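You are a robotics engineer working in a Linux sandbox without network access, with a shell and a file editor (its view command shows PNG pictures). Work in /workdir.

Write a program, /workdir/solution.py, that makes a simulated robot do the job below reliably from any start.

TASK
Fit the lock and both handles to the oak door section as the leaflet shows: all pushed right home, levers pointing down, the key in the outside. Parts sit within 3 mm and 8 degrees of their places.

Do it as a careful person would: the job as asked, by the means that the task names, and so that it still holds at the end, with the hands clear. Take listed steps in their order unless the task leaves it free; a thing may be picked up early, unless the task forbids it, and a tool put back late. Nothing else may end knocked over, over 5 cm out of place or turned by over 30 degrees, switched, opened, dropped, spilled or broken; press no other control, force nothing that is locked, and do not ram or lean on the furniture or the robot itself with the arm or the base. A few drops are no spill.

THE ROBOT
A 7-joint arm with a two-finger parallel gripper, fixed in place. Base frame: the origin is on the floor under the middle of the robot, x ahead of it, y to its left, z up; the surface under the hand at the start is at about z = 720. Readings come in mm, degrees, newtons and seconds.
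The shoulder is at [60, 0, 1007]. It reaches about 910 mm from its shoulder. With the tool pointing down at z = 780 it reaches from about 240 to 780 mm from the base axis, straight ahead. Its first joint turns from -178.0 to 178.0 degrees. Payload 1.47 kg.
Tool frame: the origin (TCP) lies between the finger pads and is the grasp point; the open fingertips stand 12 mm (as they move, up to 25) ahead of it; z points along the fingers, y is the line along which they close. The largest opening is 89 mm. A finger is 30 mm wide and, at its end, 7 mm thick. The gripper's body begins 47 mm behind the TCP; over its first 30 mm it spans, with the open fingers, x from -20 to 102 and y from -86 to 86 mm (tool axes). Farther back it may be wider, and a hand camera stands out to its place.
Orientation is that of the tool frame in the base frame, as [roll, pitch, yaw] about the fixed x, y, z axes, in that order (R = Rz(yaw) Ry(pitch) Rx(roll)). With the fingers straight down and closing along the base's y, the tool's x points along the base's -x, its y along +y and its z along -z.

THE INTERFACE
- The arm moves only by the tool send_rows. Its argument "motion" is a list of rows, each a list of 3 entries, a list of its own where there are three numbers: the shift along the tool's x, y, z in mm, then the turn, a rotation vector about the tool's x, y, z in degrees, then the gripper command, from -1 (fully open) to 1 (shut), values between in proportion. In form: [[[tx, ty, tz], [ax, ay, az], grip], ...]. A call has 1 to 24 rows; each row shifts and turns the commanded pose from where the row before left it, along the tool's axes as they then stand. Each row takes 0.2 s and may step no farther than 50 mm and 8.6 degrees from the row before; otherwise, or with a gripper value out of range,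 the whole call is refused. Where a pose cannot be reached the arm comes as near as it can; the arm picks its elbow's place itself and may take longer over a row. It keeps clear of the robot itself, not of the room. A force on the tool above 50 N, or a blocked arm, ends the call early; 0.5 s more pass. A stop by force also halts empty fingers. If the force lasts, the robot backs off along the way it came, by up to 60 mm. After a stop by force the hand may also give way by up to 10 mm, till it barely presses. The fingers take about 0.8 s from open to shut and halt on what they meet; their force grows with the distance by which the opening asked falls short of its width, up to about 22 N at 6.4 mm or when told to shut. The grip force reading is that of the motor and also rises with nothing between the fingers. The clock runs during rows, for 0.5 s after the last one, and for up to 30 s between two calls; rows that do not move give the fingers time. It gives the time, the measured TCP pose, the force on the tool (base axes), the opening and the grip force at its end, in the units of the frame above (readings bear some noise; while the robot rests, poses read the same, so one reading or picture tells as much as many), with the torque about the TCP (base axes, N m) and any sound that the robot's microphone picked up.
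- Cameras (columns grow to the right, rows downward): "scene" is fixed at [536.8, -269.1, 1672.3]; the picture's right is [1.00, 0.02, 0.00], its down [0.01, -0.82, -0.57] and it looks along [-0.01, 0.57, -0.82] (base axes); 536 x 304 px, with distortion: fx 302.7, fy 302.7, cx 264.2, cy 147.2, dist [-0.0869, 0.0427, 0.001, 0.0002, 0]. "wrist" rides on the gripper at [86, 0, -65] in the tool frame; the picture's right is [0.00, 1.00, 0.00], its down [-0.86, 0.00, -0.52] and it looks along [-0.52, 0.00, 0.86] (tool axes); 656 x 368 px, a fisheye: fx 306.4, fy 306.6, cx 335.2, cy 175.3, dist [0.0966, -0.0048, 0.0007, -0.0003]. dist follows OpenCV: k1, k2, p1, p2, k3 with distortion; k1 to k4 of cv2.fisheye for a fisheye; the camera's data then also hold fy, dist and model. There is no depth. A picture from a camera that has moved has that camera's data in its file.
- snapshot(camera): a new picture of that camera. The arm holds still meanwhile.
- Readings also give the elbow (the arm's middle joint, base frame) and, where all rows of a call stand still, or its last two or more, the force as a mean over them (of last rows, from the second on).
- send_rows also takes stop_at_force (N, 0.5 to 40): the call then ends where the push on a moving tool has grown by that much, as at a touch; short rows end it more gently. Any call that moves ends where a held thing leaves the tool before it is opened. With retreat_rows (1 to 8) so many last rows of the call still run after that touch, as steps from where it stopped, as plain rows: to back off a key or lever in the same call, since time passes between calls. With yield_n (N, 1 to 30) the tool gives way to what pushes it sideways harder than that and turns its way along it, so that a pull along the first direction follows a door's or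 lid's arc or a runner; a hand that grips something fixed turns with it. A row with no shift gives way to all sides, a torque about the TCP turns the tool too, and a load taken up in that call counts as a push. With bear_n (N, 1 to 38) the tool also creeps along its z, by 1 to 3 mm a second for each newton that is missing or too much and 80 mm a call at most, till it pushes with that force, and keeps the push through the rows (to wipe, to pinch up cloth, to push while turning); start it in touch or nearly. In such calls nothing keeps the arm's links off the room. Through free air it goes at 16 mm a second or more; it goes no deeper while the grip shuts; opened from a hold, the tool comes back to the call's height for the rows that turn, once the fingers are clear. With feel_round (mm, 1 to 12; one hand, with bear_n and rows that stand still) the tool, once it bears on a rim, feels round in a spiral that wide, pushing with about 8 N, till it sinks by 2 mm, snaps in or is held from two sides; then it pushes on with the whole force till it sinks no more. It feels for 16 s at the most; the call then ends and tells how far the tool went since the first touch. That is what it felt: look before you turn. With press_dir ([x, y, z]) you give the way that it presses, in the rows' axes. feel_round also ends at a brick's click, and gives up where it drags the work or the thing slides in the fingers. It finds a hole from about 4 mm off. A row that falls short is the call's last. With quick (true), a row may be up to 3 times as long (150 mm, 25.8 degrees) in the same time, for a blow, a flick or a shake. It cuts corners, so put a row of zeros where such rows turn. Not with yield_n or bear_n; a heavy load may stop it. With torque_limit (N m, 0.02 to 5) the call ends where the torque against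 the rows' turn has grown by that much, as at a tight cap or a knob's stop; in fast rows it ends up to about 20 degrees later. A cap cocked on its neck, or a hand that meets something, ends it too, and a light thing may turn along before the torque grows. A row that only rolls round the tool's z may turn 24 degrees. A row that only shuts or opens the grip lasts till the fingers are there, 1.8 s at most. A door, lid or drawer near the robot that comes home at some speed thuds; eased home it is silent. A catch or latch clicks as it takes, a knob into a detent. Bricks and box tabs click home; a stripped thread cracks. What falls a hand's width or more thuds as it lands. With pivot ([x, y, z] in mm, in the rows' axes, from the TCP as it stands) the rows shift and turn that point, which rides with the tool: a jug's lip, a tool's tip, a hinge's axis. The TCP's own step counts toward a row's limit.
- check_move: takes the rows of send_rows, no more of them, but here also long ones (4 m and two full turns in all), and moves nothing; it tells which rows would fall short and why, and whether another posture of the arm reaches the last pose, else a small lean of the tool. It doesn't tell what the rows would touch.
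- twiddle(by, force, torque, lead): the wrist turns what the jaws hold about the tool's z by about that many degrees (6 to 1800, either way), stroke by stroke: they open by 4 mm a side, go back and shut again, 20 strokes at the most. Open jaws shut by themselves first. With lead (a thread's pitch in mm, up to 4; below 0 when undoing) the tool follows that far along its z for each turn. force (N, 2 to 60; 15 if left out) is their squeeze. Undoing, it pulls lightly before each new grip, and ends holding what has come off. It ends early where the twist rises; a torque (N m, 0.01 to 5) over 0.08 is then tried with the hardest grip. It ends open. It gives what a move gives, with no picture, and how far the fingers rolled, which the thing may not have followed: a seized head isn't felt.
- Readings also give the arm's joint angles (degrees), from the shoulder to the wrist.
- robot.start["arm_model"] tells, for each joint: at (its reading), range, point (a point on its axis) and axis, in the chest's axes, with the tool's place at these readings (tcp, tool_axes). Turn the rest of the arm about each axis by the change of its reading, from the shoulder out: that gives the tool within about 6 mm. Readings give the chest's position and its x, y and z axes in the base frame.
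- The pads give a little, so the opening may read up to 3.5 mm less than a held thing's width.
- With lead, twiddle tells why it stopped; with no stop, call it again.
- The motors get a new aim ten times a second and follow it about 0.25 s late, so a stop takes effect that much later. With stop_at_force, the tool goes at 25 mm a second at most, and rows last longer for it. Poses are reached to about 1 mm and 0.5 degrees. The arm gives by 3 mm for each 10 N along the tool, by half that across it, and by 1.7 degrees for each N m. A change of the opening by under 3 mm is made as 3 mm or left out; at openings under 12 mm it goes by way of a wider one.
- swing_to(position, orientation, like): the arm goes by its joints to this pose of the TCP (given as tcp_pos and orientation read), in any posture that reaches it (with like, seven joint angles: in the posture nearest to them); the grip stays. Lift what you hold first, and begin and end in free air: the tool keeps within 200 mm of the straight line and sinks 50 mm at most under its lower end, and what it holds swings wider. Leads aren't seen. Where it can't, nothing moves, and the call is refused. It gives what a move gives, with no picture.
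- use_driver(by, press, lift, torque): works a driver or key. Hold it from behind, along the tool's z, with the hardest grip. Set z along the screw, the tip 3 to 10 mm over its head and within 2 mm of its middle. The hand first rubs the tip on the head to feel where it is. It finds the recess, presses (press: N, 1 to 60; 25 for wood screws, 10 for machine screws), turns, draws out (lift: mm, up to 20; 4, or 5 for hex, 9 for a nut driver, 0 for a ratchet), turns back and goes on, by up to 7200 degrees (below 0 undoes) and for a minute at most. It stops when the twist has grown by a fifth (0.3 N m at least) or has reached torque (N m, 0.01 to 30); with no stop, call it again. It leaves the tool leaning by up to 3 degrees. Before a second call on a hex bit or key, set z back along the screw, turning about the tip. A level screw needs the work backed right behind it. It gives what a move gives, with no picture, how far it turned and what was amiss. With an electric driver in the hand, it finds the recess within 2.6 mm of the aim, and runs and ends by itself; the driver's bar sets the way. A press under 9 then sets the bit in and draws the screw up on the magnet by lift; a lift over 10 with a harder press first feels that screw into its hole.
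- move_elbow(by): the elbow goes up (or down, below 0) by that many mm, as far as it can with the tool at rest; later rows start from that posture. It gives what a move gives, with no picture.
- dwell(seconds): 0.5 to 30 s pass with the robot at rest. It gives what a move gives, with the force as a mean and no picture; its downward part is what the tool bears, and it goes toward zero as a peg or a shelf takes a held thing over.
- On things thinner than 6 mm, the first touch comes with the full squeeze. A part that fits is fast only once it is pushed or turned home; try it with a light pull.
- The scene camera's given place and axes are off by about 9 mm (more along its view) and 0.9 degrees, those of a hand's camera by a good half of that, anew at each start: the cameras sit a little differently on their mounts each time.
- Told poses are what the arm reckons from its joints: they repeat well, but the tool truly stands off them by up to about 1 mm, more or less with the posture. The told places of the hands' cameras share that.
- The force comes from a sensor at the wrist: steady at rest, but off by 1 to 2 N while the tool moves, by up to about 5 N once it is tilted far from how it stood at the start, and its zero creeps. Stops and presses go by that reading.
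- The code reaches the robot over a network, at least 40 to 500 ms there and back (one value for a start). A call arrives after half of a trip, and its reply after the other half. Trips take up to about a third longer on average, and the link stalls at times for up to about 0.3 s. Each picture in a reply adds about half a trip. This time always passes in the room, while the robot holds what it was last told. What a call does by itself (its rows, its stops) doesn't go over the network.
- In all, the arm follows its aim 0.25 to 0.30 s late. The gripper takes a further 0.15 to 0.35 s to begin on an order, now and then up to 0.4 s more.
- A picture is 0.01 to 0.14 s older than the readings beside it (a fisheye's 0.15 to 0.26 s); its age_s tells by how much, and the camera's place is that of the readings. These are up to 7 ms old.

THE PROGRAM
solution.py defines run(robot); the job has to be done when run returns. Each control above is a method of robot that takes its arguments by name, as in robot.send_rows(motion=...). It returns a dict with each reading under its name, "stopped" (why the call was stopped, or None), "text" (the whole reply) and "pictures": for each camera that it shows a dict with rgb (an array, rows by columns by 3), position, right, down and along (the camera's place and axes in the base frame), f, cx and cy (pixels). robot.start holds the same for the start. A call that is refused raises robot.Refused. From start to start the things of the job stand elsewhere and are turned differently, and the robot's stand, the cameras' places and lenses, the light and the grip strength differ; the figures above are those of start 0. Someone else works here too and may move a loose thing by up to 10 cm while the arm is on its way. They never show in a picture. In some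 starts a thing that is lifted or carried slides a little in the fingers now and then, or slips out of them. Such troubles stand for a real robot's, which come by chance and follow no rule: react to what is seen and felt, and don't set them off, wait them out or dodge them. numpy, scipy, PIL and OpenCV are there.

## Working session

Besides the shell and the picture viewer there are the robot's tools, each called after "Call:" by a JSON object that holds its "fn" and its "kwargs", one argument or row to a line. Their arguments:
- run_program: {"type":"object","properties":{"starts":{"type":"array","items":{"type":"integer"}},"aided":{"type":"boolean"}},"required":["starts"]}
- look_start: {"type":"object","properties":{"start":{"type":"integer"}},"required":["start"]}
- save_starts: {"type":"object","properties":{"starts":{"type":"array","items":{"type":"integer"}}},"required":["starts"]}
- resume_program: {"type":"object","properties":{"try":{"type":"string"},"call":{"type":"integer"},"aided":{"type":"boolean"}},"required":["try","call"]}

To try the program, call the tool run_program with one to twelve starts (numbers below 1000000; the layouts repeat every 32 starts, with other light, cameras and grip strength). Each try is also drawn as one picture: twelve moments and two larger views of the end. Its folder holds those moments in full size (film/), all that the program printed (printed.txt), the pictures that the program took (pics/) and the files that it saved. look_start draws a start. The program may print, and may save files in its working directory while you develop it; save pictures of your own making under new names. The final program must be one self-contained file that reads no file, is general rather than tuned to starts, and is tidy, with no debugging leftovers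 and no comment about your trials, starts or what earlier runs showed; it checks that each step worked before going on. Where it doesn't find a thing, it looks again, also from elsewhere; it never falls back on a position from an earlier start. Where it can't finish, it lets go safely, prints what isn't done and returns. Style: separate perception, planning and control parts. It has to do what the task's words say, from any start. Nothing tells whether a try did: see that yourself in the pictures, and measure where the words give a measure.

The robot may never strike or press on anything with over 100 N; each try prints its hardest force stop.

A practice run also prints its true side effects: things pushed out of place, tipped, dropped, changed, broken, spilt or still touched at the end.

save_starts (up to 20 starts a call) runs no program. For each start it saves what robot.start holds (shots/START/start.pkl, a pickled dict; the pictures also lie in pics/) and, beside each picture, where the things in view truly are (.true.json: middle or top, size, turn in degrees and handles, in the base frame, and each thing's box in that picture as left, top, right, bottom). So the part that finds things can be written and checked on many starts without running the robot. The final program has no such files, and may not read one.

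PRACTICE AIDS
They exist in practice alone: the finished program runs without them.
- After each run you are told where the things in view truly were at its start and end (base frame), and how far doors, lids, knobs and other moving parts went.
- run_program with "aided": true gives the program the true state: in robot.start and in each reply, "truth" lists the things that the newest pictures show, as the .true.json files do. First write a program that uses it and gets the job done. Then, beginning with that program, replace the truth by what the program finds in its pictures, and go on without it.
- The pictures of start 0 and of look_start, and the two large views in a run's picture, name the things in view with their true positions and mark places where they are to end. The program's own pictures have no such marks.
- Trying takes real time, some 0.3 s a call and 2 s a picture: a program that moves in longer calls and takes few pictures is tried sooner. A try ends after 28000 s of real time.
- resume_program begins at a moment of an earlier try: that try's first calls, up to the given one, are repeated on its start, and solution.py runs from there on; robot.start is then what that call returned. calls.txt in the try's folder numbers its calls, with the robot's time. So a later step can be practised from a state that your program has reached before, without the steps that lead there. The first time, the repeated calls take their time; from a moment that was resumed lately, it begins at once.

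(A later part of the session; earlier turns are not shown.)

```bash
cd /workdir; sed -n 261,500p src/plan.py
```

```text
        least, up = room(0 * Z) - 1.5, self.scene.lift_needed(part) * Z
        ways = [up] + [up + lean * level(angle) for lean in (20, 60) for angle in range(0, 360, 45)]
        free = (way for way in ways if all(room(share * way) >= least for share in (0.1, 0.25, 0.5, 1)))
        first = next(free, up)
        return [up] if first is up else [first, *itertools.islice(free, 2)]

    def taking(self, part, grip, lifts, obstacles):
        tool = part.T @ grip.tool
        stance = self.stance(tool, part, grip.width, (grip.width + 16, grip.width + 9), obstacles)
        for lift in lifts if stance else ():
            way_up = [raised(tool, share * lift) for share in (0.3, 0.6, 1)]
            if all(self.gap(T, grip.width, obstacles, 1) >= 1 for T in way_up) and self.arm_is_free(way_up[-1:], obstacles):
                stance.lift = lift
                return stance
        return None

    def leaving(self, kind, grip, site, obstacles):
        most_short = FITTINGS[kind].most_short if site.home is not None else 0
        for short in np.arange(max(0, most_short - 24), most_short + 0.1, 1.0):
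            T = raised(site.T, -short * site.way)
            if short == most_short or self.gap(T @ grip.tool, grip.width, obstacles, 1.5) >= 1.5:
                break
        stance = self.stance(T @ grip.tool, Thing(kind.shape, T), grip.width, (grip.width + 9,), obstacles)
        way_in = [raised(site.T @ grip.tool, -length * site.way) for length in np.linspace(short + 4, site.depth + 20, 4)]
        if stance is None or any(self.gap(T, grip.width, obstacles, 1) < 1 for T in way_in) or not self.arm_is_free(way_in[-1:], obstacles):
            return None
        stance.short, stance.cost = short, stance.cost + short / max(most_short, 1)
        return stance

    def strain(self, tools, widths):
        """The cost of these tool poses, by their steepness and a low wrist; endless where the hand would dip into the bench."""
        up, corners = tools[:, 2, :3], np.concatenate([solid.corners for solid in hand_shape(0).solids[6:]])
        tips = up[:, 2] * fingertip(widths) - np.abs(up[:, 0]) * PAD_HALF - np.abs(up[:, 1]) * (widths / 2 + 7.5)
        clear = tools[:, 2, 3] + np.minimum(tips, (up @ corners.T).min(1)) > self.scene.height + LEAST_GAP
        wrist = tools[:, 2, 3] - WRIST_LENGTH * up[:, 2] - self.scene.height
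        return np.where(clear & (steepness(tools) < 100), (steepness(tools) / 45) ** 2 + (130 - wrist).clip(0) / 20, np.inf)

    def grips(self, part):
        """The part's grips, but for those much like the ones that have just failed."""
        return [grip for grip in FITTINGS[part.kind].grips
                if all(np.trace(grip.tool.T[:3, :3] @ failed.tool[:3, :3]) < 2.85 for failed in part.failed[-2:])]

    def grip_costs(self, part, grips):
        tools, widths = np.array([grip.tool for grip in grips]), np.array([grip.width for grip in grips])
        return np.array([grip.cost for grip in grips]) + (0 if part is None else self.strain(part.T @ tools, widths))

    def pairs(self, part, sites, grips, take):
        """Yield (least cost, site, grip) for all that the arm reaches, the cheapest first; the part is None if it is held."""
        costs = self.grip_costs(part, grips)
        grips, costs = list(itertools.compress(grips, np.isfinite(costs))), costs[np.isfinite(costs)]
        tools, widths = np.reshape([grip.tool for grip in grips], (-1, 4, 4)), np.array([grip.width for grip in grips])
        ends = np.array([site.T @ tools for site in sites])
        costs = np.array([costs + site.cost + self.strain(poses, widths) for site, poses in zip(sites, ends)])
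        costs[np.einsum("sgij,j,si->sg", ends[..., :3, :3], self.mount.T[:3, 3], [site.way for site in sites]) > 20] = np.inf
        order = np.transpose(np.unravel_index(np.argsort(costs, None)[:np.isfinite(costs).sum()], costs.shape))
        possible, known = np.ones(len(grips), bool), np.full(len(grips), part is None)
        while len(order := order[possible[order[:, 1]]]):
            new = np.unique(order[:100, 1][~known[order[:100, 1]]])
            if len(new):
                possible[new], known[new] = self.postures(part.T @ tools[new])[1], True
                continue
            batch, order = order[:100], order[100:]
            for s, k in batch[self.postures(ends[batch[:, 0], batch[:, 1]])[1]]:
                possible[k] = part is None or take(grips[k]) is not None
                yield costs[s, k], sites[s], grips[k] if possible[k] else None

    def best_move(self, part, sites, grips, obstacles, held, rivals, onward=lambda site: 0):
        """The cheapest of the first few ways to bring the part to one of the sites; onward tells the cost from a site on."""
        lifts = [] if held else self.lifts(part, obstacles)
        take = lru_cache(None)(lambda grip: None if held else self.taking(part, grip, lifts, obstacles))
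        moves, rests, pairs = [], {}, self.pairs(None if held else part, sites, grips, take) if sites and grips else ()
        for cost, site, grip in itertools.islice(pairs, 2500 if rivals == 1 else 12000):
            if len(moves) >= rivals or len(rests) > 24:
                break
            if grip and np.isfinite(rests.get(site, 0)):
                leave = self.leaving(part.kind, grip, site, obstacles)
                if leave and site not in rests:
                    rests[site] = onward(site)
                if leave and np.isfinite(rests[site]):
                    moves.append(Move(grip, take(grip), site, leave, cost + leave.cost + rests[site] + (0 if held else take(grip).cost)))
        return min(moves, key=lambda move: move.cost, default=None)

    def homes(self, kind):
        """The sites in the door that still lack a part of this kind."""
        door, taken = self.scene.door, [item.home for item in self.scene.of(kind)]
        return [Site(home @ twin, door, sign * (door.T @ home)[:3, :3] @ kind.entry, FITTINGS[kind].depth, home=k)
                for k, home in enumerate(self.scene.homes(kind)) if k not in taken
                for twin in kind.twins for sign in (1, -1)[:1 + kind.through]]

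    def entered(self, part):
        """The home that the part has begun to go into, or None."""
        return next((site.home for site in self.homes(part.kind) if np.all(np.less(gap_between(site.T, part.T), (site.depth, 6)))), None)

    def vacant(self, part, sites):
        others = [other for other in self.scene.without(part) if other.kind in PARTS + LEAFLETS and other.home is None]
        return [site for site in sites if all(Thing(part.shape, site.T).clearance(other, 6) >= 6 for other in others)]

    def bench_sites(self, part, attitudes):
        """Sites at free spots of the bench; the later spots and attitudes count for less."""
        return self.vacant(part, [Site(shift(spot) @ T, cost=0.1 * n + 0.3 * (k // 2))
                                  for n, spot in enumerate(self.scene.free_spots(part, 3))
                                  for k, attitude in enumerate(attitudes) for T in resting(part.shape, [attitude], 30)])

    def stations(self, part):
        """Sites where the part can be set down to be taken anew, this time as it has to be held."""
        kind, sites = part.kind, []
        if kind in (PLATE, ROSE):
            return self.bench_sites(part, [turn(Y, roll) @ twin for roll in (0, -20, 20, -40, 40) for twin in kind.twins])
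        if kind not in (LOCK, LEVER):
            return self.open_sites(part)
        for board in self.scene.of(*BOARDS):
            sites += [Site(T, board, depth=58 if kind is LEVER else 28) for T in board.kind.holders.get(kind, ())]
        if kind is LOCK and not self.scene.fitted():
            sites += [Site(shift(0, 0, 6.5) @ turn(Z, a) @ turn(X, b) @ shift(0, 0, 35), self.scene.door, cost=1.0)
                      for a in (0, 180) for b in (-90, 90)]
        return self.vacant(part, sites)

    def open_sites(self, part):
        """Sites where the part would lie much as it does now, but with room all round."""
        attitudes = {tuple(T[2].round(2) + 0): T for T in (attitude @ twin for attitude in part.kind.attitudes for twin in part.kind.twins)}
        return self.bench_sites(part, sorted(attitudes.values(), key=lambda T: -T[2, :3] @ part.T[2, :3])[:2])

    def next_move(self, part, grip=None, stops=2, at=None):
        """The part's next move on its way into the door, with so many stops at most; None if there is none.

        grip is the one in which it is held by now; at is a pose for a rough plan from there.
        """
        held, start, obstacles = grip is not None, part if at is None else Item(part.kind, at), self.obstacles(part)
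        grips, rough = [grip] if held else self.grips(start), at is not None
        move = self.best_move(start, self.vacant(part, self.homes(part.kind)), [grip for grip in grips if grip.exact], obstacles, held, 1 if rough else 30)
        for later, sites in enumerate((self.stations, self.open_sites)[:stops]):
            def onward(site):
                rest = self.next_move(part, None, later, site.T)
                return np.inf if rest is None else rest.cost + REGRIP_COST

            if move is None or move.cost > (2 * later + 1) * (REGRIP_COST + 2):
                detour = self.best_move(start, sites(part), grips, obstacles, held, 1 if rough else (8, 2)[later], onward)
                move = min(filter(None, (move, detour)), key=lambda move: move.cost, default=None)
        return move

    def carry_on(self, part, grip, move):
        """The move as planned, with the grip as it has turned out; failing that, a new one."""
        obstacles = self.obstacles(part)
        return self.best_move(part, [move.site], [grip], obstacles, True, 1) or self.next_move(part, grip)

    def clearing(self, part):
        """A move that merely takes the part, with any grip that serves; None if there is none."""
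        grips, obstacles = self.grips(part), self.obstacles(part)
        costs, lifts = self.grip_costs(part, grips), self.lifts(part, obstacles)
        for k in np.argsort(costs)[:np.isfinite(costs).sum()]:
            if take := self.taking(part, grips[k], lifts, obstacles):
                return Move(grips[k], take, None, None, costs[k])
        return None

    def parking(self, part, grip, in_doubt):
        """A move that leaves the held part where it stands or lies securely, or None."""
        sites = self.open_sites(part) + ([] if in_doubt else self.stations(part))
        return self.best_move(part, sites, [grip], self.obstacles(part), True, 8)

    def ways_out(self, part, obstacles):
        """Level shifts by which the part can slide to where it has more room, the best first."""
        outline, middle = apply(part.T, part.shape.outline[::3]), part.centre
        walls = np.concatenate([apply(other.T, other.shape.outline) for other in obstacles])
        walls = walls[walls[:, 2] > outline[:, 2].min() + 3]
        least = min(part.clearance(other, 0) for other in obstacles) - 1

        def worth(way):
            gaps = cdist((outline + way)[:, :2], walls[:, :2]) - 0.15 * (walls[:, 2] - middle[2]).clip(0)
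            room = min(gaps.min(), 30) + min(self.scene.inland(middle + way) - 80, 0)
            return room - 0.1 * np.linalg.norm(way) - 0.3 * max(0, abs(np.linalg.norm((middle + way)[:2]) - 530) - 170)

        ways = sorted((length * level(angle) for length in (25, 45, 80, 120) for angle in range(0, 360, 20)), key=worth, reverse=True)
        return (way for way in ways if all(Thing(part.shape, raised(part.T, share * way + Z)).clearance(other, 0) >= least
                                           for share in (0.1, 0.25, 0.5, 0.75, 1) for other in obstacles))

    def nudges(self, part, on_top):
        """Yield (tool pose, shift) for pushing the part into the open with the shut fingers, or for dragging it there by its top."""
        obstacles, spheres = self.obstacles(part), part.shape.spheres
        middle = apply(part.T, spheres[np.argmax(spheres[:, 3]), :3]) * (1, 1, 0)
        outline, headings = apply(part.T, part.shape.outline), []
        leans = [-Z, *(lean * level(heading(middle) + angle) - Z for lean in (0.3, 0.7) for angle in range(0, 360, 45))]
        for way in self.ways_out(part, obstacles):
            ahead, aside = unit(way), np.cross(Z, unit(way))
            if any(ahead @ earlier > 0.8 for earlier in headings):
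                continue
            lane = outline[np.abs((outline - middle) @ aside) < PAD_HALF]
            rear, low, top = ((lane - middle) @ ahead).min(), lane[:, 2].min(), lane[:, 2].max()
            tips = ([middle + offset + top * Z for offset in (0 * Z, 7 * ahead, 7 * aside, -7 * aside)] if on_top else
                    [middle + (rear - back) * ahead + height * Z for height in np.linspace(low + 2, top - 4, 3) for back in (10, 18)])
            for tip, lean, x in itertools.product(tips, leans, (aside, -aside, ahead, -ahead)):
                T = frame(tip - fingertip(0) * unit(lean), x, lean)
                T = raised(T, (PAD_HALF * abs(T[2, 0]) + 7.5 * abs(T[2, 1])) * Z)
                shove = way if on_top else way + 8 * ahead
                poses = [raised(T, offset) for offset in (0 * Z, shove / 2, shove, 25 * Z, APPROACH * Z, shove + APPROACH * Z)]
                if (all(self.gap(P, 0, obstacles, 1) >= 1 for P in poses) and self.arm_is_free(poses[::2], obstacles)
                        and (on_top or all(Thing(hand_shape(0), P).clearance(part, 1) >= 1 for P in (T, poses[3])))):
                    headings.append(ahead)
                    yield T, shove
                    break

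    def over_free_spots(self, part, held):
        """Poses of the tool, pointing down, that hold the part a little over free spots of the bench."""
        for spot, swing in itertools.product(self.scene.free_spots(part, 3), (0, 60, -60)):
            T = frame(spot, level(heading(spot) + swing), -Z)
            outline = apply(T @ held, part.shape.outline)
            yield raised(T, spot - np.r_[outline[:, :2].mean(0), outline[:, 2].min() - APPROACH])

    def soundings(self, kind, site):
        """Poses of the part with its leading end, or each peg in turn, on the door's top; with each, the point that touches."""
        fitting, door = FITTINGS[kind], self.scene.door.T
        up, across = door[:3, 2], np.cross(site.way, door[:3, 2])
        for side in (-1, 1) if fitting.pegs else (0,):
            foot = side * fitting.pegs * across - OVERHANG / 2 * site.way
            point = apply(inv(site.T), site.T[:3, 3] + fitting.front * site.way - fitting.sole * up + foot)
            T = nudged(site.T, site.way, 0, 0, 8 * side)
            yield raised(T, door[:3, 3] + (OVERHANG - 22) * site.way + foot - apply(T, point)), point

    def pushing(self, part, way):
        """The opening, and the tool's poses over, before and at the end of a push that brings the part home.

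        A lever hangs on the spindle so that it would take that along; a push that rises lifts it free.
        """
        fitting, home, slack = FITTINGS[part.kind], self.scene.home_of(part), self.scene.slack(part)
        back = apply(home, fitting.back * (1, np.sign(way @ home[:3, 1]) if part.kind.through else 1, 1))
        tip, run = fingertip(fitting.straddle), max((home - part.T)[:3, 3] @ way, 0) + (4 if part.kind is LEVER else 8)
        if part.kind is LOCK:
            end = frame(back + tip * Z, home[:3, 0] + home[:3, 1], -Z)
        else:
            end = frame(back - PAD_HALF * way + (tip - 5) * Z, -way, -Z)
        rise = 0.15 if self.scene.unfitted(LEVER) else min(1.5, 20 / run)
        course = way + (part.kind is LEVER and not slack) * rise * Z
        start, beyond = raised(end, -run * course), 0 if slack or part.kind.through or part.kind is KEY else 3
        return fitting.straddle, raised(start, 45 * Z), start, raised(end, (beyond - slack) * course)
```

```bash
cd /workdir; cat src/scene.py
```

```text
# =============================================================================
# Perception: what stands where
# =============================================================================

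BENCH_HEIGHT = 720.0                # roughly; the door's foot tells it better
SURE = 0.38                         # the least support with which a thing counts as seen
PLAIN = 0.5                         # with more, there is no need to look for a better pose
GONE = 0.28                         # with less, a thing is no longer there
FAINT = 0.25                        # likewise, of the support by its edges just where they should be
HOME_TOLERANCE = 1.5
MOST_SLACK = 2.1
SPINDLE_PLAY = 2.3                  # degrees, in the lock's hub
GAUGE_LENGTHS = 0, -3, 3, -7, 7, -12, 12, -20, 20
SEATED = (2, 2, 0.4, 3, 3, 4)        # how far a part in a holder may be from where the holder has it
BENCH_CELL = 10.0
BENCH_RADIUS = 600.0                # the parts lie this near the door
SLIPS = [(0, 0, 0), (0, 4, 0), (0, 9, 0), (4, 0, 0), (-4, 0, 0), (0, 0, 9), (0, 0, -9)]     # along, across, round
LONGEST_SLIDE = 9.0, 14.0           # in the fingers, that pictures still follow
REACH = 880.0                       # nothing farther from the base axis can be picked up


def best_of(items):
    return max(items, key=lambda item: item.support, default=None)


class Scene:
    """The door, the bench top, the things that have been found, and those that were where they no longer are."""

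    def __init__(self):
        self.door, self.items, self.bench, self.walls = None, [], np.zeros((0, 3)), []
        self.rim, self.lost, self.refuted = None, [], []

    def without(self, *items):
        return [item for item in self.items if item not in items]

    def of(self, *kinds):
        return [item for item in self.items if item.kind in kinds]

    @property
    def foot(self):
        """The door's frame, lowered to the bench."""
        return self.door.T @ shift(0, 0, -DOOR_HEIGHT)

    @property
    def height(self):
        return BENCH_HEIGHT if self.door is None else self.foot[2, 3]

    def fitted(self):
        return [item for item in self.items if item.home is not None]

    def inland(self, points):
        """How far the points lie within the bench's rim."""
        return -(points[..., :2] @ self.rim[:, :2].T + self.rim[:, 2]).max(-1)

    def over_bench(self, item):
        return item.kind not in PARTS or self.inland(item.centre) > -item.shape.radius / 2

    def in_holder(self, part):
        return any(part.clearance(board, 0) < -2.5 for board in self.of(*BOARDS))

    def at_door(self, item):
        return item.clearance(self.door, 30) < 30

    def neighbours(self, part, gap):
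        """The loose parts, out of their holders, that lie this near to the part; the nearest first."""
        loose = [other for other in self.without(part) if other.kind in PARTS and other.home is None and not self.in_holder(other)]
        return sorted((other for other in loose if part.clearance(other, gap) < gap), key=lambda other: part.clearance(other, gap))

    def lift_needed(self, part):
        """How far the part has to rise to be well clear of what it sits in."""
        least = 45 + max(0, self.height - apply(part.T, part.shape.outline)[:, 2].min())
        return next((rise for rise in (least, 75, 100) if all(Thing(part.shape, shift(0, 0, rise - 12) @ part.T).clearance(base, 0) > -2.5
                                                              for base in self.of(DOOR, *BOARDS))), least)

    def free_spots(self, part, count):
        """Points of the bench, apart from each other, with the most room round them for the part."""
        points = self.bench[np.abs(np.linalg.norm(self.bench[:, :2], axis=1) - 550) < 190][::5]
        radius = np.linalg.norm(points[:, :2], axis=1)
        room = np.min([cdist(points[:, :2], apply(item.T, item.shape.outline[::3])[:, :2]).min(1) for item in self.without(part)], 0)
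        inland = (cdist(points, self.bench) < part.shape.radius + 25).sum(1) * BENCH_CELL ** 2 / (np.pi * (part.shape.radius + 25) ** 2)
        worth, spots = np.minimum(room, part.shape.radius + 70) + 200 * inland - 0.25 * np.abs(radius - 520), []
        for _ in range(count):
            spots.append(np.r_[points[np.argmax(worth), :2], self.height])
            worth[np.linalg.norm(points - spots[-1], axis=1) < 90] = -np.inf
        return spots

    def weigh(self, item, pictures, others, give=None):
        """Fit the item to the pictures that show it best, and note their support; give starts with the item's y, levelled."""
        large = item.shape.radius > 150
        views = best_pictures(item.centre[None], pictures, others, 8 if large else 5)[0]
        if views:
            fit([item], views, others, give or ((20, 20, 6, 1, 1, 10) if large else (10, 10, 4, 8, 8, 12)),
                (12, 6, 3) if large else (8, 4, 2.5), frame(item.centre, item.T[:3, 1] + 1e-6 * X, Z))
        item.support = support(item, views, others) * min(1, 0.6 + 0.2 * len(views)) if views else 0.0
        return item

    def polish(self, item, pictures, others, give=None):
        """Weigh the item, and its look-alike poses too; it takes the best of them."""
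        self.weigh(item, pictures, others, give)
        apart = [other for other in others if item.clearance(other, 0) > -4]
        for _ in range(3):
            least = 0 if self.sunk(item) else item.support + 0.01
            rivals = [self.weigh(Item(item.kind, item.T @ doubt), pictures, others, give) for doubt in item.kind.doubts]
            rival = best_of(rival for rival in rivals if rival.support > least and self.has_room(rival, apart))
            if rival is None:
                break
            item.T, item.support = rival.T, rival.support
        return item

    def worth(self, item):
        """The item's support, less for each time that a close look has shown no such thing there."""
        return item.support - 0.12 * sum(other.kind is item.kind and np.linalg.norm(other.centre - item.centre) < 8 for other in self.refuted)

    def seek(self, kind, spots, pictures, others, tumbled=False):
        """The best borne out thing of this kind near the spots that is clear of the others, or None."""
        for picture in pictures:
            picture.explain(others, self.of(DOOR, *BOARDS) if tumbled else ())
        poses = search(kind.shape, kind.tumbles if tumbled else kind.rests, spots, pictures, others, 40 * tumbled)
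        guesses, found = filter(self.over_bench, (Item(kind, T) for T in poses)), []
        for _ in range(4 if kind in PARTS else 1):
            batch = [self.weigh(item, pictures, others) for item in itertools.islice(guesses, 24)]
            found = sorted(found + [item for item in batch if self.has_room(item, others)], key=self.worth, reverse=True)
            if found and self.worth(found[0]) > SURE + 0.05:
                break
        found = [self.polish(item, pictures, others) for item in found[:4] if self.worth(item) > self.worth(found[0]) - 0.1]
        return max((item for item in found if self.has_room(item, others)), key=self.worth, default=None)

    def seek_part(self, kind, pictures, centre, radius, others, tumbled):
        """The best borne out part of this kind round the centre: at rest on the level, or else, if asked, in any attitude."""
        found = self.seek(kind, self.resting_spots(centre, radius), pictures, others)
        if tumbled and (found is None or self.worth(found) < PLAIN):
            rival = self.seek(kind, self.odd_spots(centre, radius, others), pictures, others, True)
            if rival is not None and self.worth(rival) > max(SURE, 0 if found is None else self.worth(found) + 0.05):
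                return rival
        return found

    def settle(self, part):
        """Put a part that is seen to all but touch the bench right onto it."""
        gap = apply(part.T, part.shape.outline)[:, 2].min() - self.height
        if part.home is None and -5 < gap < 2:
            part.T = shift(0, 0, -gap) @ part.T

    def sunk(self, item):
        """Whether it is a part that would reach into the bench, or into the slab of a board or of the door."""
        if item.kind not in PARTS:
            return False
        points = apply(item.T, item.shape.outline)
        points = points[(np.linalg.norm(points - item.centre, axis=1) < 45) & (self.inland(points) > 0)]
        over = [np.all(np.abs(apply(inv(base.T), points)[:, :2]) < base.shape.solids[0].corners.max(0)[:2] - 6, 1)
                for base in self.of(DOOR, *BOARDS)]
        return np.any(points[:, 2] < self.height + BOARD_THICKNESS * np.any(over, 0) - 5)

    def has_room(self, item, others):
        cores = apply(item.T, item.shape.spheres[:, :3])
        return not self.sunk(item) and all(item.clearance(other, 0) > -6 and (other.kind is not item.kind or other.distance(cores, 0) > -2)
                                           for other in others)

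    def find_door(self, spots, pictures):
        door = self.seek(DOOR, spots, pictures, [])
        if door is not None and door.support > 0.25:
            self.door, self.items = door, [door]
        return self.door is not None

    def calibrate(self, pictures):
        """Fix the door's pose and the camera's place on the hand together."""
        for _ in range(2):
            self.polish(self.door, pictures, [])
            fit([self.door], pictures, [], (10, 10, 10, 1, 1, 5), (10, 6, 4, 2.5, 2), mount_give=(6, 6, 6, 1, 1, 1))
        self.door.support = support(self.door, pictures)

    def map_bench(self, pictures):
        """Find the points round the door where the pictures show bare bench top."""
        steps = np.arange(-700, 701, BENCH_CELL)
        local = np.array([(a, b, 0) for a, b in itertools.product(steps, steps)])
        points = apply(self.foot, local)
        tones = np.array([np.where(picture.visible(points, self.items)[:, None],
                                   picture.sample(picture.project(points)[None])[0], np.nan) for picture in pictures])
        hues = np.dstack([np.log(tones[..., :1] + 15) / 15, tones[..., 1:] / (tones[..., :1] + 15)])
        usual = np.nanmedian(hues[:, self.door.shape.solids[0].distance(local - DOOR_HEIGHT * Z) < 60], (0, 1))
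        votes = (np.abs(hues - usual).max(2) < 0.06).sum(0)
        bare = (votes > 0.6 * np.isfinite(tones[..., 0]).sum(0)).reshape(len(steps), -1).astype(np.uint8)
        bare = cv2.morphologyEx(bare, cv2.MORPH_OPEN, np.ones((3, 3)))
        patches = cv2.connectedComponents(cv2.dilate(bare, np.ones((5, 5))))[1] * bare
        self.bench = np.unique(np.r_[self.bench, points[patches.ravel() == np.bincount(patches[patches > 0]).argmax()]], axis=0)
        self.put_up_walls()

    def put_up_walls(self):
        """Note the bench's rim, and bar the room beside it, which hasn't been looked at."""
        self.rim, local = ConvexHull(self.bench[:, :2]).equations, apply(inv(self.foot), self.bench)
        self.walls = [Thing(Shape().box(local[:, 0].min() + 100, 600, y, y + side * 60, 0, 600, edges=False), self.foot)
                      for side, y in ((-1, local[:, 1].min() - 80), (1, local[:, 1].max() + 80))]

    def resting_spots(self, centre, radius):
        """Spots round the centre, on the bench and on the boards, near which a part could lie."""
        spots = spots_round(np.r_[centre[:2], self.foot[2, 3]], radius)
        spots = spots[np.linalg.norm(spots[:, :2], axis=1) < REACH]
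        on_bench = np.array([np.any(np.abs(self.bench - spot).max(1) < CELL) for spot in spots])
        on_board = np.array([any(board.distance(spot[None], CELL) < CELL / 2 for board in self.of(DOOR, *BOARDS)) for spot in spots])
        return np.r_[spots[on_bench], spots[on_board] + BOARD_THICKNESS * Z]

    def odd_spots(self, centre, radius, others):
        """Spots round the centre near which a part could lean on one of the others, or lie on top of it."""
        beside = [spot for spot in self.resting_spots(centre, radius) if any(other.distance(spot[None] + 5 * Z, 70) < 70 for other in others)]
        tops = np.concatenate([apply(thing.T, thing.shape.ledges) for thing in self.of(DOOR, *BOARDS)])
        near = np.linalg.norm((tops - centre)[:, :2], axis=1) < radius
        return np.r_[np.reshape(beside, (-1, 3)), tops[near & (tops[:, 2] > self.height + 14)]]

    def lacks(self, kind):
        return len(self.of(kind)) < max(1, len(kind.homes))

    def unfitted(self, kind):
        """How many homes of this kind are still empty."""
        return len(kind.homes) - sum(item.kind is kind for item in self.fitted())

    def missing(self):
        return list(filter(self.lacks, BOARDS + LEAFLETS + PARTS))

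    def keep(self, item, least=SURE):
        if item is not None and self.worth(item) > least:
            self.items.append(item)
        return item in self.items

    def forget(self, item):
        self.items.remove(item)
        self.lost.append(item)

    def find_missing(self, pictures, centre, radius, tumbled=False):
        """Search these pictures for all that isn't known: boards, leaflets, parts in their holders, loose parts."""
        spots = spots_round(np.r_[centre[:2], self.height], radius + 100)
        for kinds, least in ((BOARDS, SURE), (LEAFLETS, PLAIN)):
            while self.keep(best_of(filter(None, (self.seek(kind, spots, pictures, self.items) for kind in filter(self.lacks, kinds)))), least):
                pass
        if not len(self.bench):
            self.map_bench(pictures)
        for board in self.of(*BOARDS):
            for kind, poses in board.kind.holders.items():
                if self.lacks(kind):
                    held = [self.weigh(Item(kind, board.T @ T), pictures, self.items, SEATED) for T in poses]
                    best = self.polish(best_of(held), pictures, self.items, SEATED)
                    self.keep(best if self.has_room(best, self.without(board)) else None)
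        for kind in PARTS:
            while self.lacks(kind) and self.keep(self.seek_part(kind, pictures, centre, radius, self.items, tumbled), 0.3):
                pass

    def find_hanging(self, part, pictures):
        """See whether a part that was lost on its way into the door has stayed in it; the lock may have stuck aslant."""
        found = []
        if part.home is not None and self.lacks(part.kind):
            self.gauge(part, pictures)
            part.support = support(part, pictures, self.items)
            found.append(part)
        for tilt, rise in itertools.product((-36, -24, -12, 12, 24, 36), (0, 15, 30)) if part.kind is LOCK and self.lacks(LOCK) else ():
            stuck = Item(LOCK, self.door.T @ shift(0, 0, rise + 1.4 * abs(tilt) - 37) @ turn(Y, tilt) @ shift(0, 0, 37))
            fit([stuck], pictures, self.items, (8, 1, 8, 1, 6, 1), (16, 8, 4, 2.5), stuck.T)
            stuck.support = support(stuck, pictures, self.items) - 0.05
            found.append(stuck)
        self.keep(best_of(found), SURE if part.kind.through else PLAIN - 0.05)

    def reconsider(self, part, pictures, in_doubt):
        """Give a part that is in doubt a pose that the pictures bear out clearly better; whether it is of its kind at all."""
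        others = self.without(part)
        if in_doubt or part.support < SURE + 0.05:
            rival = self.seek_part(part.kind, pictures, part.centre, CELL, others, True)
            if rival is not None and rival.support > part.support + 0.06:
                part.T, part.support = rival.T, rival.support
        if part.kind in LOOK_ALIKES:
            kind, step = LOOK_ALIKES[part.kind]
            rival = self.polish(Item(kind, part.T @ step), pictures, others)
            if rival.support > part.support + 0.06 and self.unfitted(kind):
                self.items = [*others, rival]
                if len(self.of(kind)) > len(kind.homes):
                    self.items.remove(min((item for item in others if item.kind is kind and item.home is None), key=self.worth))
        return part in self.items

    def shows(self, item, pictures, share):
        """In how many of the pictures this share of the item is in view."""
        points, count = apply(item.T, item.shape.points), 0
        for picture in pictures:
            front = points[~item.hides(picture.eye, points)]
            near = np.linalg.norm(item.centre - picture.eye) < 550
            count += near and picture.visible(front, self.without(item)).mean() > share
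        return count

    def refit(self, item, pictures):
        """Fit a loose thing anew; a part is taken to rest level unless the pictures clearly say otherwise."""
        kind, others = item.kind, self.without(item)
        if kind not in PARTS:
            return self.polish(item, pictures, others, (4, 4, 1.5, 0.3, 0.3, 2))
        free = self.polish(Item(kind, item.T), pictures, others, (4, 4, 3, 6, 6, 6))
        flat = best_of(self.polish(Item(kind, T), pictures, others, (4, 4, 1, 6 if kind.wheel and abs(T[2, 1]) < 0.1 else 0.1, 0.1, 6))
                       for T in kind.levelled(item.T) + kind.levelled(free.T))
        best = flat if flat is not None and flat.support > free.support - 0.05 else free
        item.T, item.support = best.T, best.support
        self.settle(item)
        return item

    def review(self, pictures, centre, radius):
        """Fit the loose things near the centre to new pictures, and forget those that are gone."""
        for item in self.of(*BOARDS, *LEAFLETS) + self.of(*PARTS):
            near = item.home is None and item.distance(centre[None], radius) < radius
            views = best_pictures(item.centre[None], pictures, self.without(item), 8)[0] if near else []
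            before = Item(item.kind, item.T)
            if self.shows(item, views, 0.6 if item.kind in PARTS else 0.4) >= 2 and self.refit(item, views).support < GONE:
                self.forget(item)
                self.refuted.append(before)

    def confirm(self, part, picture):
        """Fit a part that is about to be taken to a close picture; whether it is still there."""
        seen = Item(part.kind, part.T)
        fit([seen], [picture], self.without(part), (0.7, 0.7, 0.3, 0.2, 0.2, 0.4), (8, 4, 2.5))
        part.support = edge_support(seen, [picture], self.without(part))
        if part.support > FAINT:
            part.T = seen.T
        return part.support > FAINT

    def register(self, picture, base):
        """Correct the picture's tool pose by the door or a board in it, and return that pose."""
        if base is not None:
            items = [base, *self.fitted()] if base is self.door else [base]
            body = [Thing(item.shape, item.T) for item in items]
            give = (0.8, 0.8, 0.8, 0.12, 0.12, 0.12) if base is self.door else (1.5, 1.5, 0.8, 0.15, 0.15, 0.4)
            fit(body, [picture], self.without(*items), give, (6, 3, 2), shift(picture.tool[:3, 3]))
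            picture.move_to(base.T @ inv(body[0].T) @ picture.tool)
        return picture.tool

    def homes(self, kind):
        """The kind's homes in the door's frame. A spindle that bears just one lever tips within its play."""
        levers, hub = [item.home for item in self.fitted() if item.kind is LEVER], SPINDLE.homes[0]
        tilt = SPINDLE_PLAY * (levers.count(0) - levers.count(1)) * (kind in (SPINDLE, LEVER))
        return [hub @ turn(X, tilt) @ inv(hub) @ home for home in kind.homes]

    def home_of(self, part):
        return self.door.T @ self.homes(part.kind)[part.home]

    def target(self, part, site, picture):
        """The part's pose at the site, moved sideways along with what it goes on or into, as the picture shows that."""
        for anchor in self.of(part.kind.anchor) if site.home is not None else ():
            end = anchor.shape.outline[:, 1].max() * -np.sign(site.way @ anchor.T[:3, 1]) * Y
            seen, sideways = Thing(anchor.shape, anchor.T), self.door.T[:3, 0]
            give = (0.2, 0.5, 0.1, 1.0, 0.1, 1.0) if anchor.kind is SPINDLE else (0.3, 0.5, 0.1, 0.1, 0.1, 0.1)
            fit([seen], [picture], self.without(anchor), give, (4, 2), anchor.T)
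            offset = apply(seen.T, end) - apply(self.home_of(anchor), end)
            return shift((offset @ sideways) * sideways + (part.kind is KEY) * (offset @ site.way) * site.way) @ site.T
        return site.T

    def place(self, part, site, short):
        part.home = site.home
        part.T = shift(-short * site.way) @ (site.T if site.home is None else self.home_of(part))

    def sides_of(self, way):
        """The door's sides, -1 outside and 1 inside, that show a part which went in this way."""
        return (1,) if way @ self.door.T[:3, 1] < -0.5 else (-1,)

    def way_home(self, part):
        """The direction from a part in the door towards its home."""
        axis = self.home_of(part)[:3, :3] @ part.kind.entry
        return -axis if part.kind.through and (self.home_of(part) - part.T)[:3, 3] @ axis < 0 else axis

    def shortfall(self, part):
        return (self.home_of(part) - part.T)[:3, 3] @ self.way_home(part)

    def slack(self, part):
        """How far from home the part is best left: two levers that move as one with the spindle share a small gap."""
        shares = [self.shortfall(lever) / 2 for lever in self.fitted() if lever.kind is part.kind is LEVER]
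        return sum(shares) if len(shares) == 2 and 0.6 < sum(shares) < MOST_SLACK else 0.0

    def gauge(self, part, pictures):
        """See how far a part in the door stands from its home."""
        home, others, entry = self.home_of(part), self.without(part), part.kind.entry
        rivals = [Item(part.kind, part.T)] + [Item(part.kind, home @ shift(length * entry)) for length in GAUGE_LENGTHS]
        swing = (2, 1.5, 1) if part.kind is LEVER else (0.3, 0.3, 0.3)
        for rival in rivals:
            fit([rival], pictures, others, np.r_[0.3 + 2.5 * np.abs(entry), swing], (6, 3, 2), rival.T)
            rival.support = edge_support(rival, pictures, others) + 0.02 * (rival is rivals[0])
        best = best_of(rivals)
        part.T, part.support = home @ shift((apply(inv(home), best.T[:3, 3]) @ entry) * entry), best.support

    def inspect(self, pictures):
        """Gauge the parts in the door that the pictures show, and forget those that have come off; those that aren't home."""
        for picture in pictures:
            self.register(picture, self.door)
        gauged = []
        for part in self.fitted():
            if self.shows(part, pictures, 0.04 if part.kind.through else 0.15):
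                self.gauge(part, pictures)
                if part.support < FAINT and part.kind not in (LOCK, CYLINDER, SPINDLE) and self.shows(part, pictures, 0.3):
                    self.forget(part)
                else:
                    gauged.append(part)
        return [part for part in gauged if self.shortfall(part) > max(HOME_TOLERANCE, self.slack(part) + 0.6)]


class Load:
    """A part between the pads. Its pose in the tool frame follows from where it lay and from the pictures since.

    A touch is the tool's pose when a point of the part met the door's top. After a long slide its pose is in doubt.
    """

    def __init__(self, part, grip, tool):
        self.part, self.contact, self.exact = part, grip.contact, grip.exact
        self.held = self.guess = grip.contact.seated(inv(tool) @ part.T)
        self.views, self.touches, self.supports, self.in_doubt = [], [], [], False

    def fitted(self, T, slip, views, give, reaches):
        line = T[:3, :3] @ self.contact.line
        about = frame(apply(T, self.contact.point), line, np.cross(line, Y))
        item = Item(self.part.kind, about @ twist((slip[0], 0, slip[1], 0, slip[2], 0)) @ inv(about) @ T)
        fit([item], views, [], give, reaches, about)
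        item.support = edge_support(item, views[-1:])
        return item

    def see(self, view):
        """Take in a new picture, given in the tool frame."""
        earlier, roll = self.views[-3:], 0.1 if self.contact.flat or self.part.kind is ROSE else 1.0
        seen = self.fitted(self.guess, SLIPS[0], [*earlier, view], (0.5, 0.2, 0.3, roll, 0.3, 0.2), (5, 3, 2))
        self.views = [*earlier, view]
        if earlier:
            slid = best_of(self.fitted(seen.T, slip, [view], (3, 0.2, 3, 4 * roll, 6, 0.2), (12, 6, 3, 2)) for slip in SLIPS)
            gain, loss = slid.support - seen.support, edge_support(seen, earlier) - edge_support(slid, earlier)
            if gain >= 0.04 and gain + loss >= 0.16:
                slide = gap_between(*(item.T @ shift(self.contact.point) for item in (seen, slid)))
                self.in_doubt |= bool(np.any(np.greater(slide, LONGEST_SLIDE)))
                seen, self.guess, self.views, self.touches = slid, slid.T, [view], []
        self.held, self.part.support = seen.T, seen.support
        self.supports.append(seen.support)
        self.in_doubt |= seen.support < 0.48 * np.mean(self.supports[:2])
```

```bash
cd /workdir; cat src/grips.py src/kinds.py src/arm.py
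```

```text
# =============================================================================
# Planning: ways to hold each kind of part, and how it goes into the door
# =============================================================================

PAD_HALF = 15.0
ODD = 3.0                           # the cost of grips that are meant for parts in odd places
FEELS = [(0, 0, 0), (0.7, 0, 0), (-0.7, 0, 0), (0, 0.7, 0), (0, -0.7, 0), (0, 0, 2), (0, 0, -2),
         (1.4, 0, 0), (-1.4, 0, 0), (1.0, 1.0, 0), (-1.0, -1.0, 0), (1.0, -1.0, 0), (-1.0, 1.0, 0)]     # sideways, upwards, roll


class Contact:
    """Where the pads touch a part: along a line on either side of a point, on flat or on round faces."""

    def __init__(self, point, closing, line, length, width, flat):
        self.point, self.closing, self.line = np.array(point, float), closing, line
        self.length, self.width, self.flat = length, width, flat

    def grips(self, approach, leans, offsets, depths, cost=0.0, exact=True):
        """Grips whose pads cover enough of the line: turned about the closing axis, moved sideways, and more or less deep."""
        spots = np.linspace(-0.5, 0.5, 21)[:, None] * self.length * self.line
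        spots = spots + np.array([-1, 1])[:, None, None] * (0 if self.flat else 2.5) * np.cross(self.closing, self.line)
        for lean, offset, depth in itertools.product(leans, offsets, depths):
            ahead = apply(turn(self.closing, lean), approach)
            side = unit(np.cross(self.closing, ahead))
            covered = np.all((np.abs(spots @ side - offset) < PAD_HALF - 0.5) & (spots @ ahead < depth - 0.3), 0)
            cover = covered.mean() * self.length / min(self.length, 24)
            place = self.point + offset * side - (fingertip(self.width) - depth) * ahead
            for sign in (1, -1) if cover > 0.55 else ():
                yield Grip(self, frame(place, sign * side, ahead), cost + 2 * max(0, 1 - cover) + max(0, 7 - depth) / 15, exact)

    def corner_grips(self, approach, leans, dip, cost=0.0, exact=True):
        """Leaning grips for a part that lies flat: the pads' lowest corner goes no deeper than dip."""
        for lean in leans:
            ahead = apply(turn(self.closing, lean), approach)
            side = unit(np.cross(self.closing, ahead))
            corner = dip * approach + np.sign(lean) * np.cross(self.closing, approach) * -1.2
            place = self.point + corner - np.sign(side @ approach) * PAD_HALF * side - fingertip(self.width) * ahead
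            for sign in (1, -1):
                yield Grip(self, frame(place, sign * side, ahead), cost + abs(lean) / 60, exact)

    def seated(self, held):
        """The part's pose in the tool frame once the pads have centred and squared it."""
        axis = held[:3, :3] @ (self.closing if self.flat else self.line)
        square = np.sign(axis[1]) * Y if self.flat else unit(axis * (1, 0, 1))
        point, swing = apply(held, self.point), np.cross(axis, square)
        return shift(point * (1, 0, 1)) @ turn(unit(swing), np.degrees(np.linalg.norm(swing))) @ shift(-point) @ held


class Grip:
    """The tool's pose in a part's frame. Only exact grips serve to fit the part; the others just move it."""

    def __init__(self, contact, tool, cost=0.0, exact=True):
        self.contact, self.tool, self.cost, self.exact, self.width = contact, tool, cost, exact, contact.width


def lock_grips():
    for x in (0, -15, 12):
        faceplate = Contact((x, 0, -1.2), Y, X, 60, 22, True)
        yield from faceplate.grips(-Z, range(-45, 46, 15), [0], [8], abs(x) / 30)
        for skew in (-12, -7, 7, 12):
            yield from faceplate.grips(apply(turn(X, skew), -Z), (-15, 0, 15), [0], [8], abs(x) / 30 + abs(skew) / 8, False)
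        for approach in (Y, -Y):
            yield from Contact((x, 0, -37), Z, X, 60, 74, True).grips(approach, (-12, 0, 12), [0], (2, 4), abs(x) / 30, False)
    for x in (-50, 0, 50):
        yield from Contact((x, 0, -55), Y, X, 40, 13, True).grips(Z, range(-90, 91, 30), [0], [8], ODD, False)
        yield from Contact((1.5 * x, 0, -1.2), Y, X, 36, 22, True).grips(-Z, range(-90, 91, 30), [0], [8], ODD, False)
        for approach in (Y, -Y):
            yield from Contact((x, 0, -37), Z, X, 40, 74, True).grips(approach, range(-90, 91, 30), [0], (2, 4), ODD, False)


def cylinder_grips():
    for side, end, roll in itertools.product((-1, 1), (-1, 1), (0, -8, 8)):
        closing, approach = apply(turn(Y, roll), [X, side * Z])
        contact = Contact((-8.2, end * 22.8, 0), closing, Y, 20, 32.8, False)
        yield from contact.grips(approach, range(-30, 31, 10), (-7, -4.5, 0, 4.5, 7), (3, 4.5, 6), abs(roll) / 8)
        yield from contact.grips(approach, (-90, -65, -45, 45, 65, 90), [0], [4], ODD, False)
    for y in (-20, 0, 20):
        yield from Contact((0, y, 0), Z, Y, 24, 16.5, False).grips(X, range(0, 360, 30), [0], [5], ODD, False)
    yield from Contact((-8, 0, 0), Y, X, 30, 65.6, True).grips(Z, range(0, 360, 30), [0], [3], ODD, False)


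def spindle_grips():
    for roll in (0, 90, 180, 270):
        closing, approach = apply(turn(Y, roll), [X, -Z])
        yield from Contact((0, 0, 0), closing, Y, 60, 7.8, True).grips(approach, range(-33, 34, 11), [0], (2.5, 7))
        for y in (-42, -22, 22, 42):
            yield from Contact((0, y, 0), closing, Y, 24, 7.8, True).grips(approach, range(-90, 91, 18), [0], (2.5, 5), ODD, False)


def disc_grips(middle):
    for roll in range(0, 360, 10):
        closing, approach = apply(turn(Y, roll), [X, -Z])
        contact = Contact((0, middle, 0), closing, Y, 9.7, 49.4, False)
        yield from contact.grips(approach, range(-60, 61, 15), (-11.5, -9, 0, 9, 11.5), (4, 7))
        for face in (Y, -Y):
            yield from contact.grips(face, [0], [0], [3.6], exact=False)
            yield from contact.corner_grips(face, (-36, -30, -24, -15, 15, 24, 30, 36), 3.6, 0.5)
        yield from Contact(middle * Y - 17 * approach, Y, closing, 20, 9.7, True).grips(approach, (-30, 0, 30), [0], [4], ODD, False)


def lever_grips():
    for y in (-40, -36, -44):
        yield from Contact((0, y, 0), X, Y, 36, 18.6, True).grips(-Z, range(-30, 31, 10), [0], (20, 12), abs(y + 40) / 20)
    for z, face, roll in itertools.product((-40, -32, -50, -62), (0, 180), (0, -8, 8, -16, 16, -28, 28)):
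        closing, approach = apply(turn(Z, face + roll), [Y, -X])
        contact, cost = Contact((0, -46.6, z), closing, Z, 60, 18.2, False), abs(z + 40) / 20 + abs(roll) / 40
        yield from contact.grips(approach, [0], [0], (6, 4), cost, False)
        for dip in (7.6, 6.2):
            yield from contact.corner_grips(approach, (-45, -38, -31, -24, -15, 15), dip, cost + (7.6 - dip) / 3, False)
    for roll in range(0, 360, 20):
        closing, approach = apply(turn(Z, roll), [Y, -X])
        for z in (-30, -65, -100):
            yield from Contact((0, -46.6, z), closing, Z, 28, 18.2, False).grips(approach, range(-90, 91, 30), [0], [5], ODD, False)
        closing, approach = apply(turn(Y, roll), [X, -Z])
        yield from Contact((0, -16, 0), closing, Y, 30, 18.6, False).grips(approach, range(-90, 91, 30), [0], [5], ODD, False)


def key_grips():
    for approach in (Z, -Z):
        yield from Contact((0, -13.5, 0), X, Y, 16, 24.8, True).grips(approach, range(-30, 31, 10), (-5, 5), (2.5, 7))
        yield from Contact((0, -0.7, 0), Y, X, 8, 52.2, True).grips(approach, (-20, 0, 20), (-9, 0, 9), [2.5], ODD, False)
    for closing, approach, width in ((X, Z, 24.8), (Z, X, 7.8)):
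        contact = Contact((0, -13.5, 0), closing, Y, 16, width, True)
        yield from contact.grips(approach, range(0, 360, 20), (-12, 0, 12), (2.5, 5), ODD, False)


class Fitting:
    """How a kind of part is put into the door.

    It first meets something when depth short of home. It may be let go when most_short from home and
    pushed on, with the fingers open by straddle, at its back. Its leading end lies front ahead of its
    origin and reaches down by sole; if that end is a pair of pegs, they stand so far to either side.
    """

    def __init__(self, grips, depth, most_short, back, front=0.0, sole=0.0, straddle=0, pegs=0.0):
        self.grips, self.depth, self.most_short, self.back = list(grips), depth, most_short, np.array(back, float)
        self.front, self.sole, self.straddle, self.pegs = front, sole, straddle, pegs


FITTINGS = {LOCK: Fitting(lock_grips(), 74, 34, (12, 0, 0)),
            CYLINDER: Fitting(cylinder_grips(), 55, 16, (-8, -33, 0), 33, 8.5),
            SPINDLE: Fitting(spindle_grips(), 77, 44, (0, -55, 0), 55, 4),
            PLATE: Fitting(disc_grips(0), 11, 3, (0, -5, 0), 5, 25, 41),
            ROSE: Fitting(disc_grips(-4.9), 33, 4, (0, -10, 0), 12.5, 2.75, 24, 19.2),
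            LEVER: Fitting(lever_grips(), 23, 3, (0, -58.3, 0), 0, 9.5),
            KEY: Fitting(key_grips(), 25.4, 2, (0, -26.9, 0), 25.4, 1)}
STEPS = (LOCK,), (CYLINDER, SPINDLE), (PLATE, ROSE), (LEVER,), (KEY,)      # the leaflet's order
class Kind:
    """A kind of thing: its shape, how it may lie, and where it belongs in the door.

    twins are turns that leave the shape as it is, doubts are moves after which it looks much the same.
    A part goes in along entry, in its own frame, on or into its anchor; a through part may go either way.
    A wheel can stand anywhere on its rim.
    """

    def __init__(self, name, shape, attitudes=(np.eye(4),), twins=(), doubts=(), homes=(), holders=None,
                 entry=Y, anchor=None, through=False, wheel=False):
        self.name, self.shape, self.attitudes, self.doubts, self.homes = name, shape, attitudes, doubts, homes
        self.twins, self.holders = [np.eye(4), *twins], holders or {}
        self.entry, self.anchor, self.through, self.wheel = entry, anchor, through, wheel

    @cached_property
    def rests(self):
        return resting(self.shape, self.attitudes, np.clip(600 / self.shape.radius, 5, 15))

    @cached_property
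    def tumbles(self):
        """Poses in which the thing touches a level top in any attitude at all."""
        ups = [up for up in VIEW_DIRECTIONS if all(apply(twin, up) @ (3, 2, 9) <= up @ (3, 2, 9) + 1 for twin in self.twins)]
        return resting(self.shape, [inv(frame((0, 0, 0), X, up)) for up in ups], 15)

    def levelled(self, T):
        """The poses near T in which the thing rests as it does on a level top or in a holder."""
        ups = np.array([twin[:3, :3] @ attitude[2, :3] for attitude in (*self.attitudes, np.eye(4)) for twin in self.twins])
        if self.wheel:
            ups = np.r_[ups[np.abs(ups[:, 1]) > 0.1], [unit(T[2, :3] * (1, 0, 1))]]
        swings = np.cross(np.unique(ups[ups @ T[2, :3] > 0.96].round(4), axis=0), T[2, :3])
        return [T @ shift(self.shape.centre) @ twist([0, 0, 0, *np.degrees(swing)]) @ shift(-self.shape.centre) for swing in swings]


def both_faces(home):
    """A home on the door's outside, and the one opposite."""
    return [home, shift(home[:3, 3] * (1, -1, 1)) @ turn(Z, 180)]


def either_way(axis, *lengths):
    return [shift(sign * length * axis) for length in lengths for sign in (-1, 1)]


def common_holders(row):
    """Poses, on a board, of parts in the holders that both boards have."""
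    return {LEVER: [shift(-105, row, 115) @ turn(Z, a) @ shift(0, 46.6, 0) for a in range(0, 360, 15)],
            PLATE: [shift(20, row, 25.4) @ turn(Z, a) for a in (0, 180)],
            ROSE: [shift(110, row, 25.4) @ turn(Z, a) @ shift(0, 4.9, 0) for a in (0, 180)]}


LOCK = Kind("lock", lock_shape(), [np.eye(4), turn(X, 86.5), turn(X, -86.5)], doubts=[turn(Z, 180)], homes=[np.eye(4)], entry=-Z)
CYLINDER = Kind("cylinder", cylinder_shape(), [turn(Y, -8), turn(X, 90)], [turn(X, 180)], homes=[shift(-30, 0, -50)], through=True)
SPINDLE = Kind("spindle", spindle_shape(), doubts=either_way(Y, 5), homes=[shift(36, 0, -50)], through=True,
               twins=[turn(Z, a) @ turn(Y, b) for a in (0, 180) for b in (0, 90, 180, 270)][1:])
PLATE = Kind("keyhole plate", plate_shape(), [turn(X, 90), *(turn(Y, a) for a in range(-90, 91, 45))], [turn(X, 180)],
             [turn(Y, a) for a in range(45, 360, 45)], [shift(-38, -27, -50), shift(-38, 27, -50) @ turn(X, 180)],
             anchor=CYLINDER, wheel=True)
ROSE = Kind("rose", rose_shape(), [turn(X, 90), turn(X, -60), *(turn(Y, a) for a in range(0, 180, 45))], [turn(Y, 180)],
            [*(shift(0, -9.8, 0) @ turn(Z, 180) @ turn(Y, a) for a in range(0, 180, 45)), *(turn(Y, a) for a in range(30, 180, 30))],
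            both_faces(shift(36, -22, -50)), wheel=True)
LOOK_ALIKES = {PLATE: (ROSE, shift(0, 4.9, 0)), ROSE: (PLATE, shift(0, -4.9, 0))}
LEVER = Kind("lever", lever_shape(), [turn(Y, 90), turn(Y, -90)], homes=both_faces(shift(36, -32, -50)),
             doubts=[*either_way(Y, 7), *either_way(Z, 7, 15), *(shift(-46.6 * Y) @ turn(Z, a) @ shift(46.6 * Y) for a in range(45, 360, 45))],
             anchor=SPINDLE)
KEY = Kind("key", key_shape(), twins=[turn(Y, 180)], homes=[shift(-32, -33, -50)], anchor=CYLINDER)
PARTS = LOCK, LEVER, CYLINDER, SPINDLE, KEY, PLATE, ROSE       # the easiest to tell apart come first

DOOR = Kind("door", door_shape(), doubts=[turn(Z, 180), *either_way(X, 12, 24)])
BOARDS = (Kind("lock board", lock_board_shape(),
               holders={**common_holders(-45), LOCK: [shift(30, 50, 74) @ turn(Z, a) for a in (0, 180)]}),
          Kind("cylinder board", cylinder_board_shape(),
               holders={**common_holders(45), CYLINDER: [shift(48.1, -40, 22.8)], SPINDLE: [shift(115, -30, 18.4)],
                        KEY: [shift(-35, -26.7, 18.6)]}))
LEAFLETS = tuple(Kind("leaflet", leaflet_shape(*size), doubts=either_way(Y, 12, 25)) for size in ((235, 236), (193, 265)))


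class Item(Thing):
    """A thing of a known kind: how well the last pictures bore it out, its home once it is fitted, and the grips that failed on it."""

    def __init__(self, kind, T):
        super().__init__(kind.shape, T)
        self.kind, self.support, self.home, self.failed = kind, 0.0, None, []
# =============================================================================
# Control: the arm, the hand and the hand camera
# =============================================================================

MOST_ROWS = 24


class Setback(Exception):
    """A step went wrong in a way that calls for a new look and a new plan."""


def told_pose(reply):
    return pose(Rotation.from_euler("xyz", reply["orientation"], degrees=True).as_matrix(), reply["tcp_pos"])


class Arm:
    """Moves the tool and keeps track of it: tool is where it is, goal where the motors were last told to take it."""

    def __init__(self, robot):
        self.robot, self.opening = robot, FULL_OPENING
        self.note(robot.start)
        view = robot.start["pictures"]["wrist"]
        self.mount = Mount(inv(self.tool) @ frame(view["position"], view["right"], view["along"]))

    def note(self, reply, goal=None, trust=0.0):
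        """Take in the readings. A goal that was followed is kept, but drawn towards the measured pose by trust."""
        self.tool, self.q = told_pose(reply), np.array(reply["joint angles"], float)
        self.width, self.force = max(0.0, reply["width"]), np.array(reply["wrist_force"], float)
        give = np.array([2.5, 1.0]) + np.array([0.8, 0.2]) * max(0, np.linalg.norm(self.force) - 2)
        followed = goal is not None and not reply["stopped"] and np.all(gap_between(goal, self.tool) < give)
        self.goal = blend(goal, self.tool, trust) if followed else self.tool

    def send(self, poses, **options):
        """One call through these poses; whether it ran to its end.

        The robot takes shifts in tenths of a mm, and its joints stick in short steps.
        """
        rows, goal = [], self.goal
        for T in poses:
            step = untwist(inv(goal) @ T)
            rows.append([step[:3].round(1).tolist(), step[3:].round(2).tolist(), 1 - 2 * self.opening / FULL_OPENING])
            goal = goal @ twist(rows[-1][0] + rows[-1][1])
        reply = self.robot.send_rows(motion=rows, **options)
        self.note(reply, None if "bear_n" in options else goal, 0.35 * (max(np.linalg.norm(row[0]) for row in rows) > 2))
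        return not reply["stopped"]

    def follow(self, poses, **options):
        """Lead the tool through the poses and let it come to rest; whether it got there."""
        poses = [T for A, B in zip([self.goal, *poses], [*poses, poses[-1]]) for T in in_steps(A, B, 44, 7.5)]
        while poses:
            poses[:1] = in_steps(self.goal, poses[0], 48, 8.3)
            batch, poses = poses[:MOST_ROWS], poses[MOST_ROWS:]
            if not self.send(batch, **options) or gap_between(self.tool, batch[-1])[0] > 20:
                return False
        return True

    def go(self, leg):
        """Go along a leg: by the joints if it gives a posture and that isn't refused; whether the tool got there."""
        if leg.posture is not None:
            goal = leg.poses[-1]
            angles = Rotation.from_matrix(goal[:3, :3]).as_euler("xyz", degrees=True)
            with contextlib.suppress(self.robot.Refused):
                self.note(self.robot.swing_to(position=goal[:3, 3].tolist(), orientation=angles.tolist(), like=leg.posture.tolist()))
                return gap_between(self.tool, goal)[0] < 20
        return self.follow(leg.poses)

    def slide(self, goal, step, force=None):
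        """Go straight to the goal in steps of this length, or until the push grows by force."""
        return self.follow(in_steps(self.goal, goal, step, 3), **({"stop_at_force": force} if force else {}))

    def press(self, goal, force):
        """Push straight on to the goal, making up for how the arm gives, or until the push has grown by force; then ease off."""
        way, unloaded, aim = unit((goal - self.goal)[:3, 3]), self.force, goal
        for _ in range(5):
            left = force - max(0, (unloaded - self.force) @ way)
            if left < 1 or not self.slide(aim, 1.0, left) or (goal - self.tool)[:3, 3] @ way < 0.5:
                break
            aim = raised(self.goal, ((goal - self.tool)[:3, 3] @ way) * way)
        self.slide(self.tool, 2)

    def touch_down(self, reach, force):
        """Sink by small steps until the tool is pushed up with this force; its pose then, or None."""
        start, unloaded = self.goal, self.force[2]
        for depth in np.arange(0.5, reach, 0.5):
            self.send([raised(start, -depth * Z)])
            if self.force[2] - unloaded > force:
                return self.tool
        return None

    def feel_in(self, way, width, force):
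        """Bear on a rim along the way, feel round for the hole, and push on into it."""
        self.send([self.goal] * 2, bear_n=force, feel_round=width, press_dir=(way @ self.tool[:3, :3]).tolist())

    def rest(self, rows):
        """Hold still for so many rows; the opening then."""
        self.send([self.goal] * rows)
        return self.width

    def open_to(self, opening):
        if abs(opening - self.opening) > 0.5:
            self.opening = min(opening, FULL_OPENING)
            self.send([self.goal])
            self.send([self.goal])

    def picture(self):
        return Picture(self.robot.snapshot(camera="wrist")["pictures"]["wrist"], self.tool, self.width, self.mount)
```

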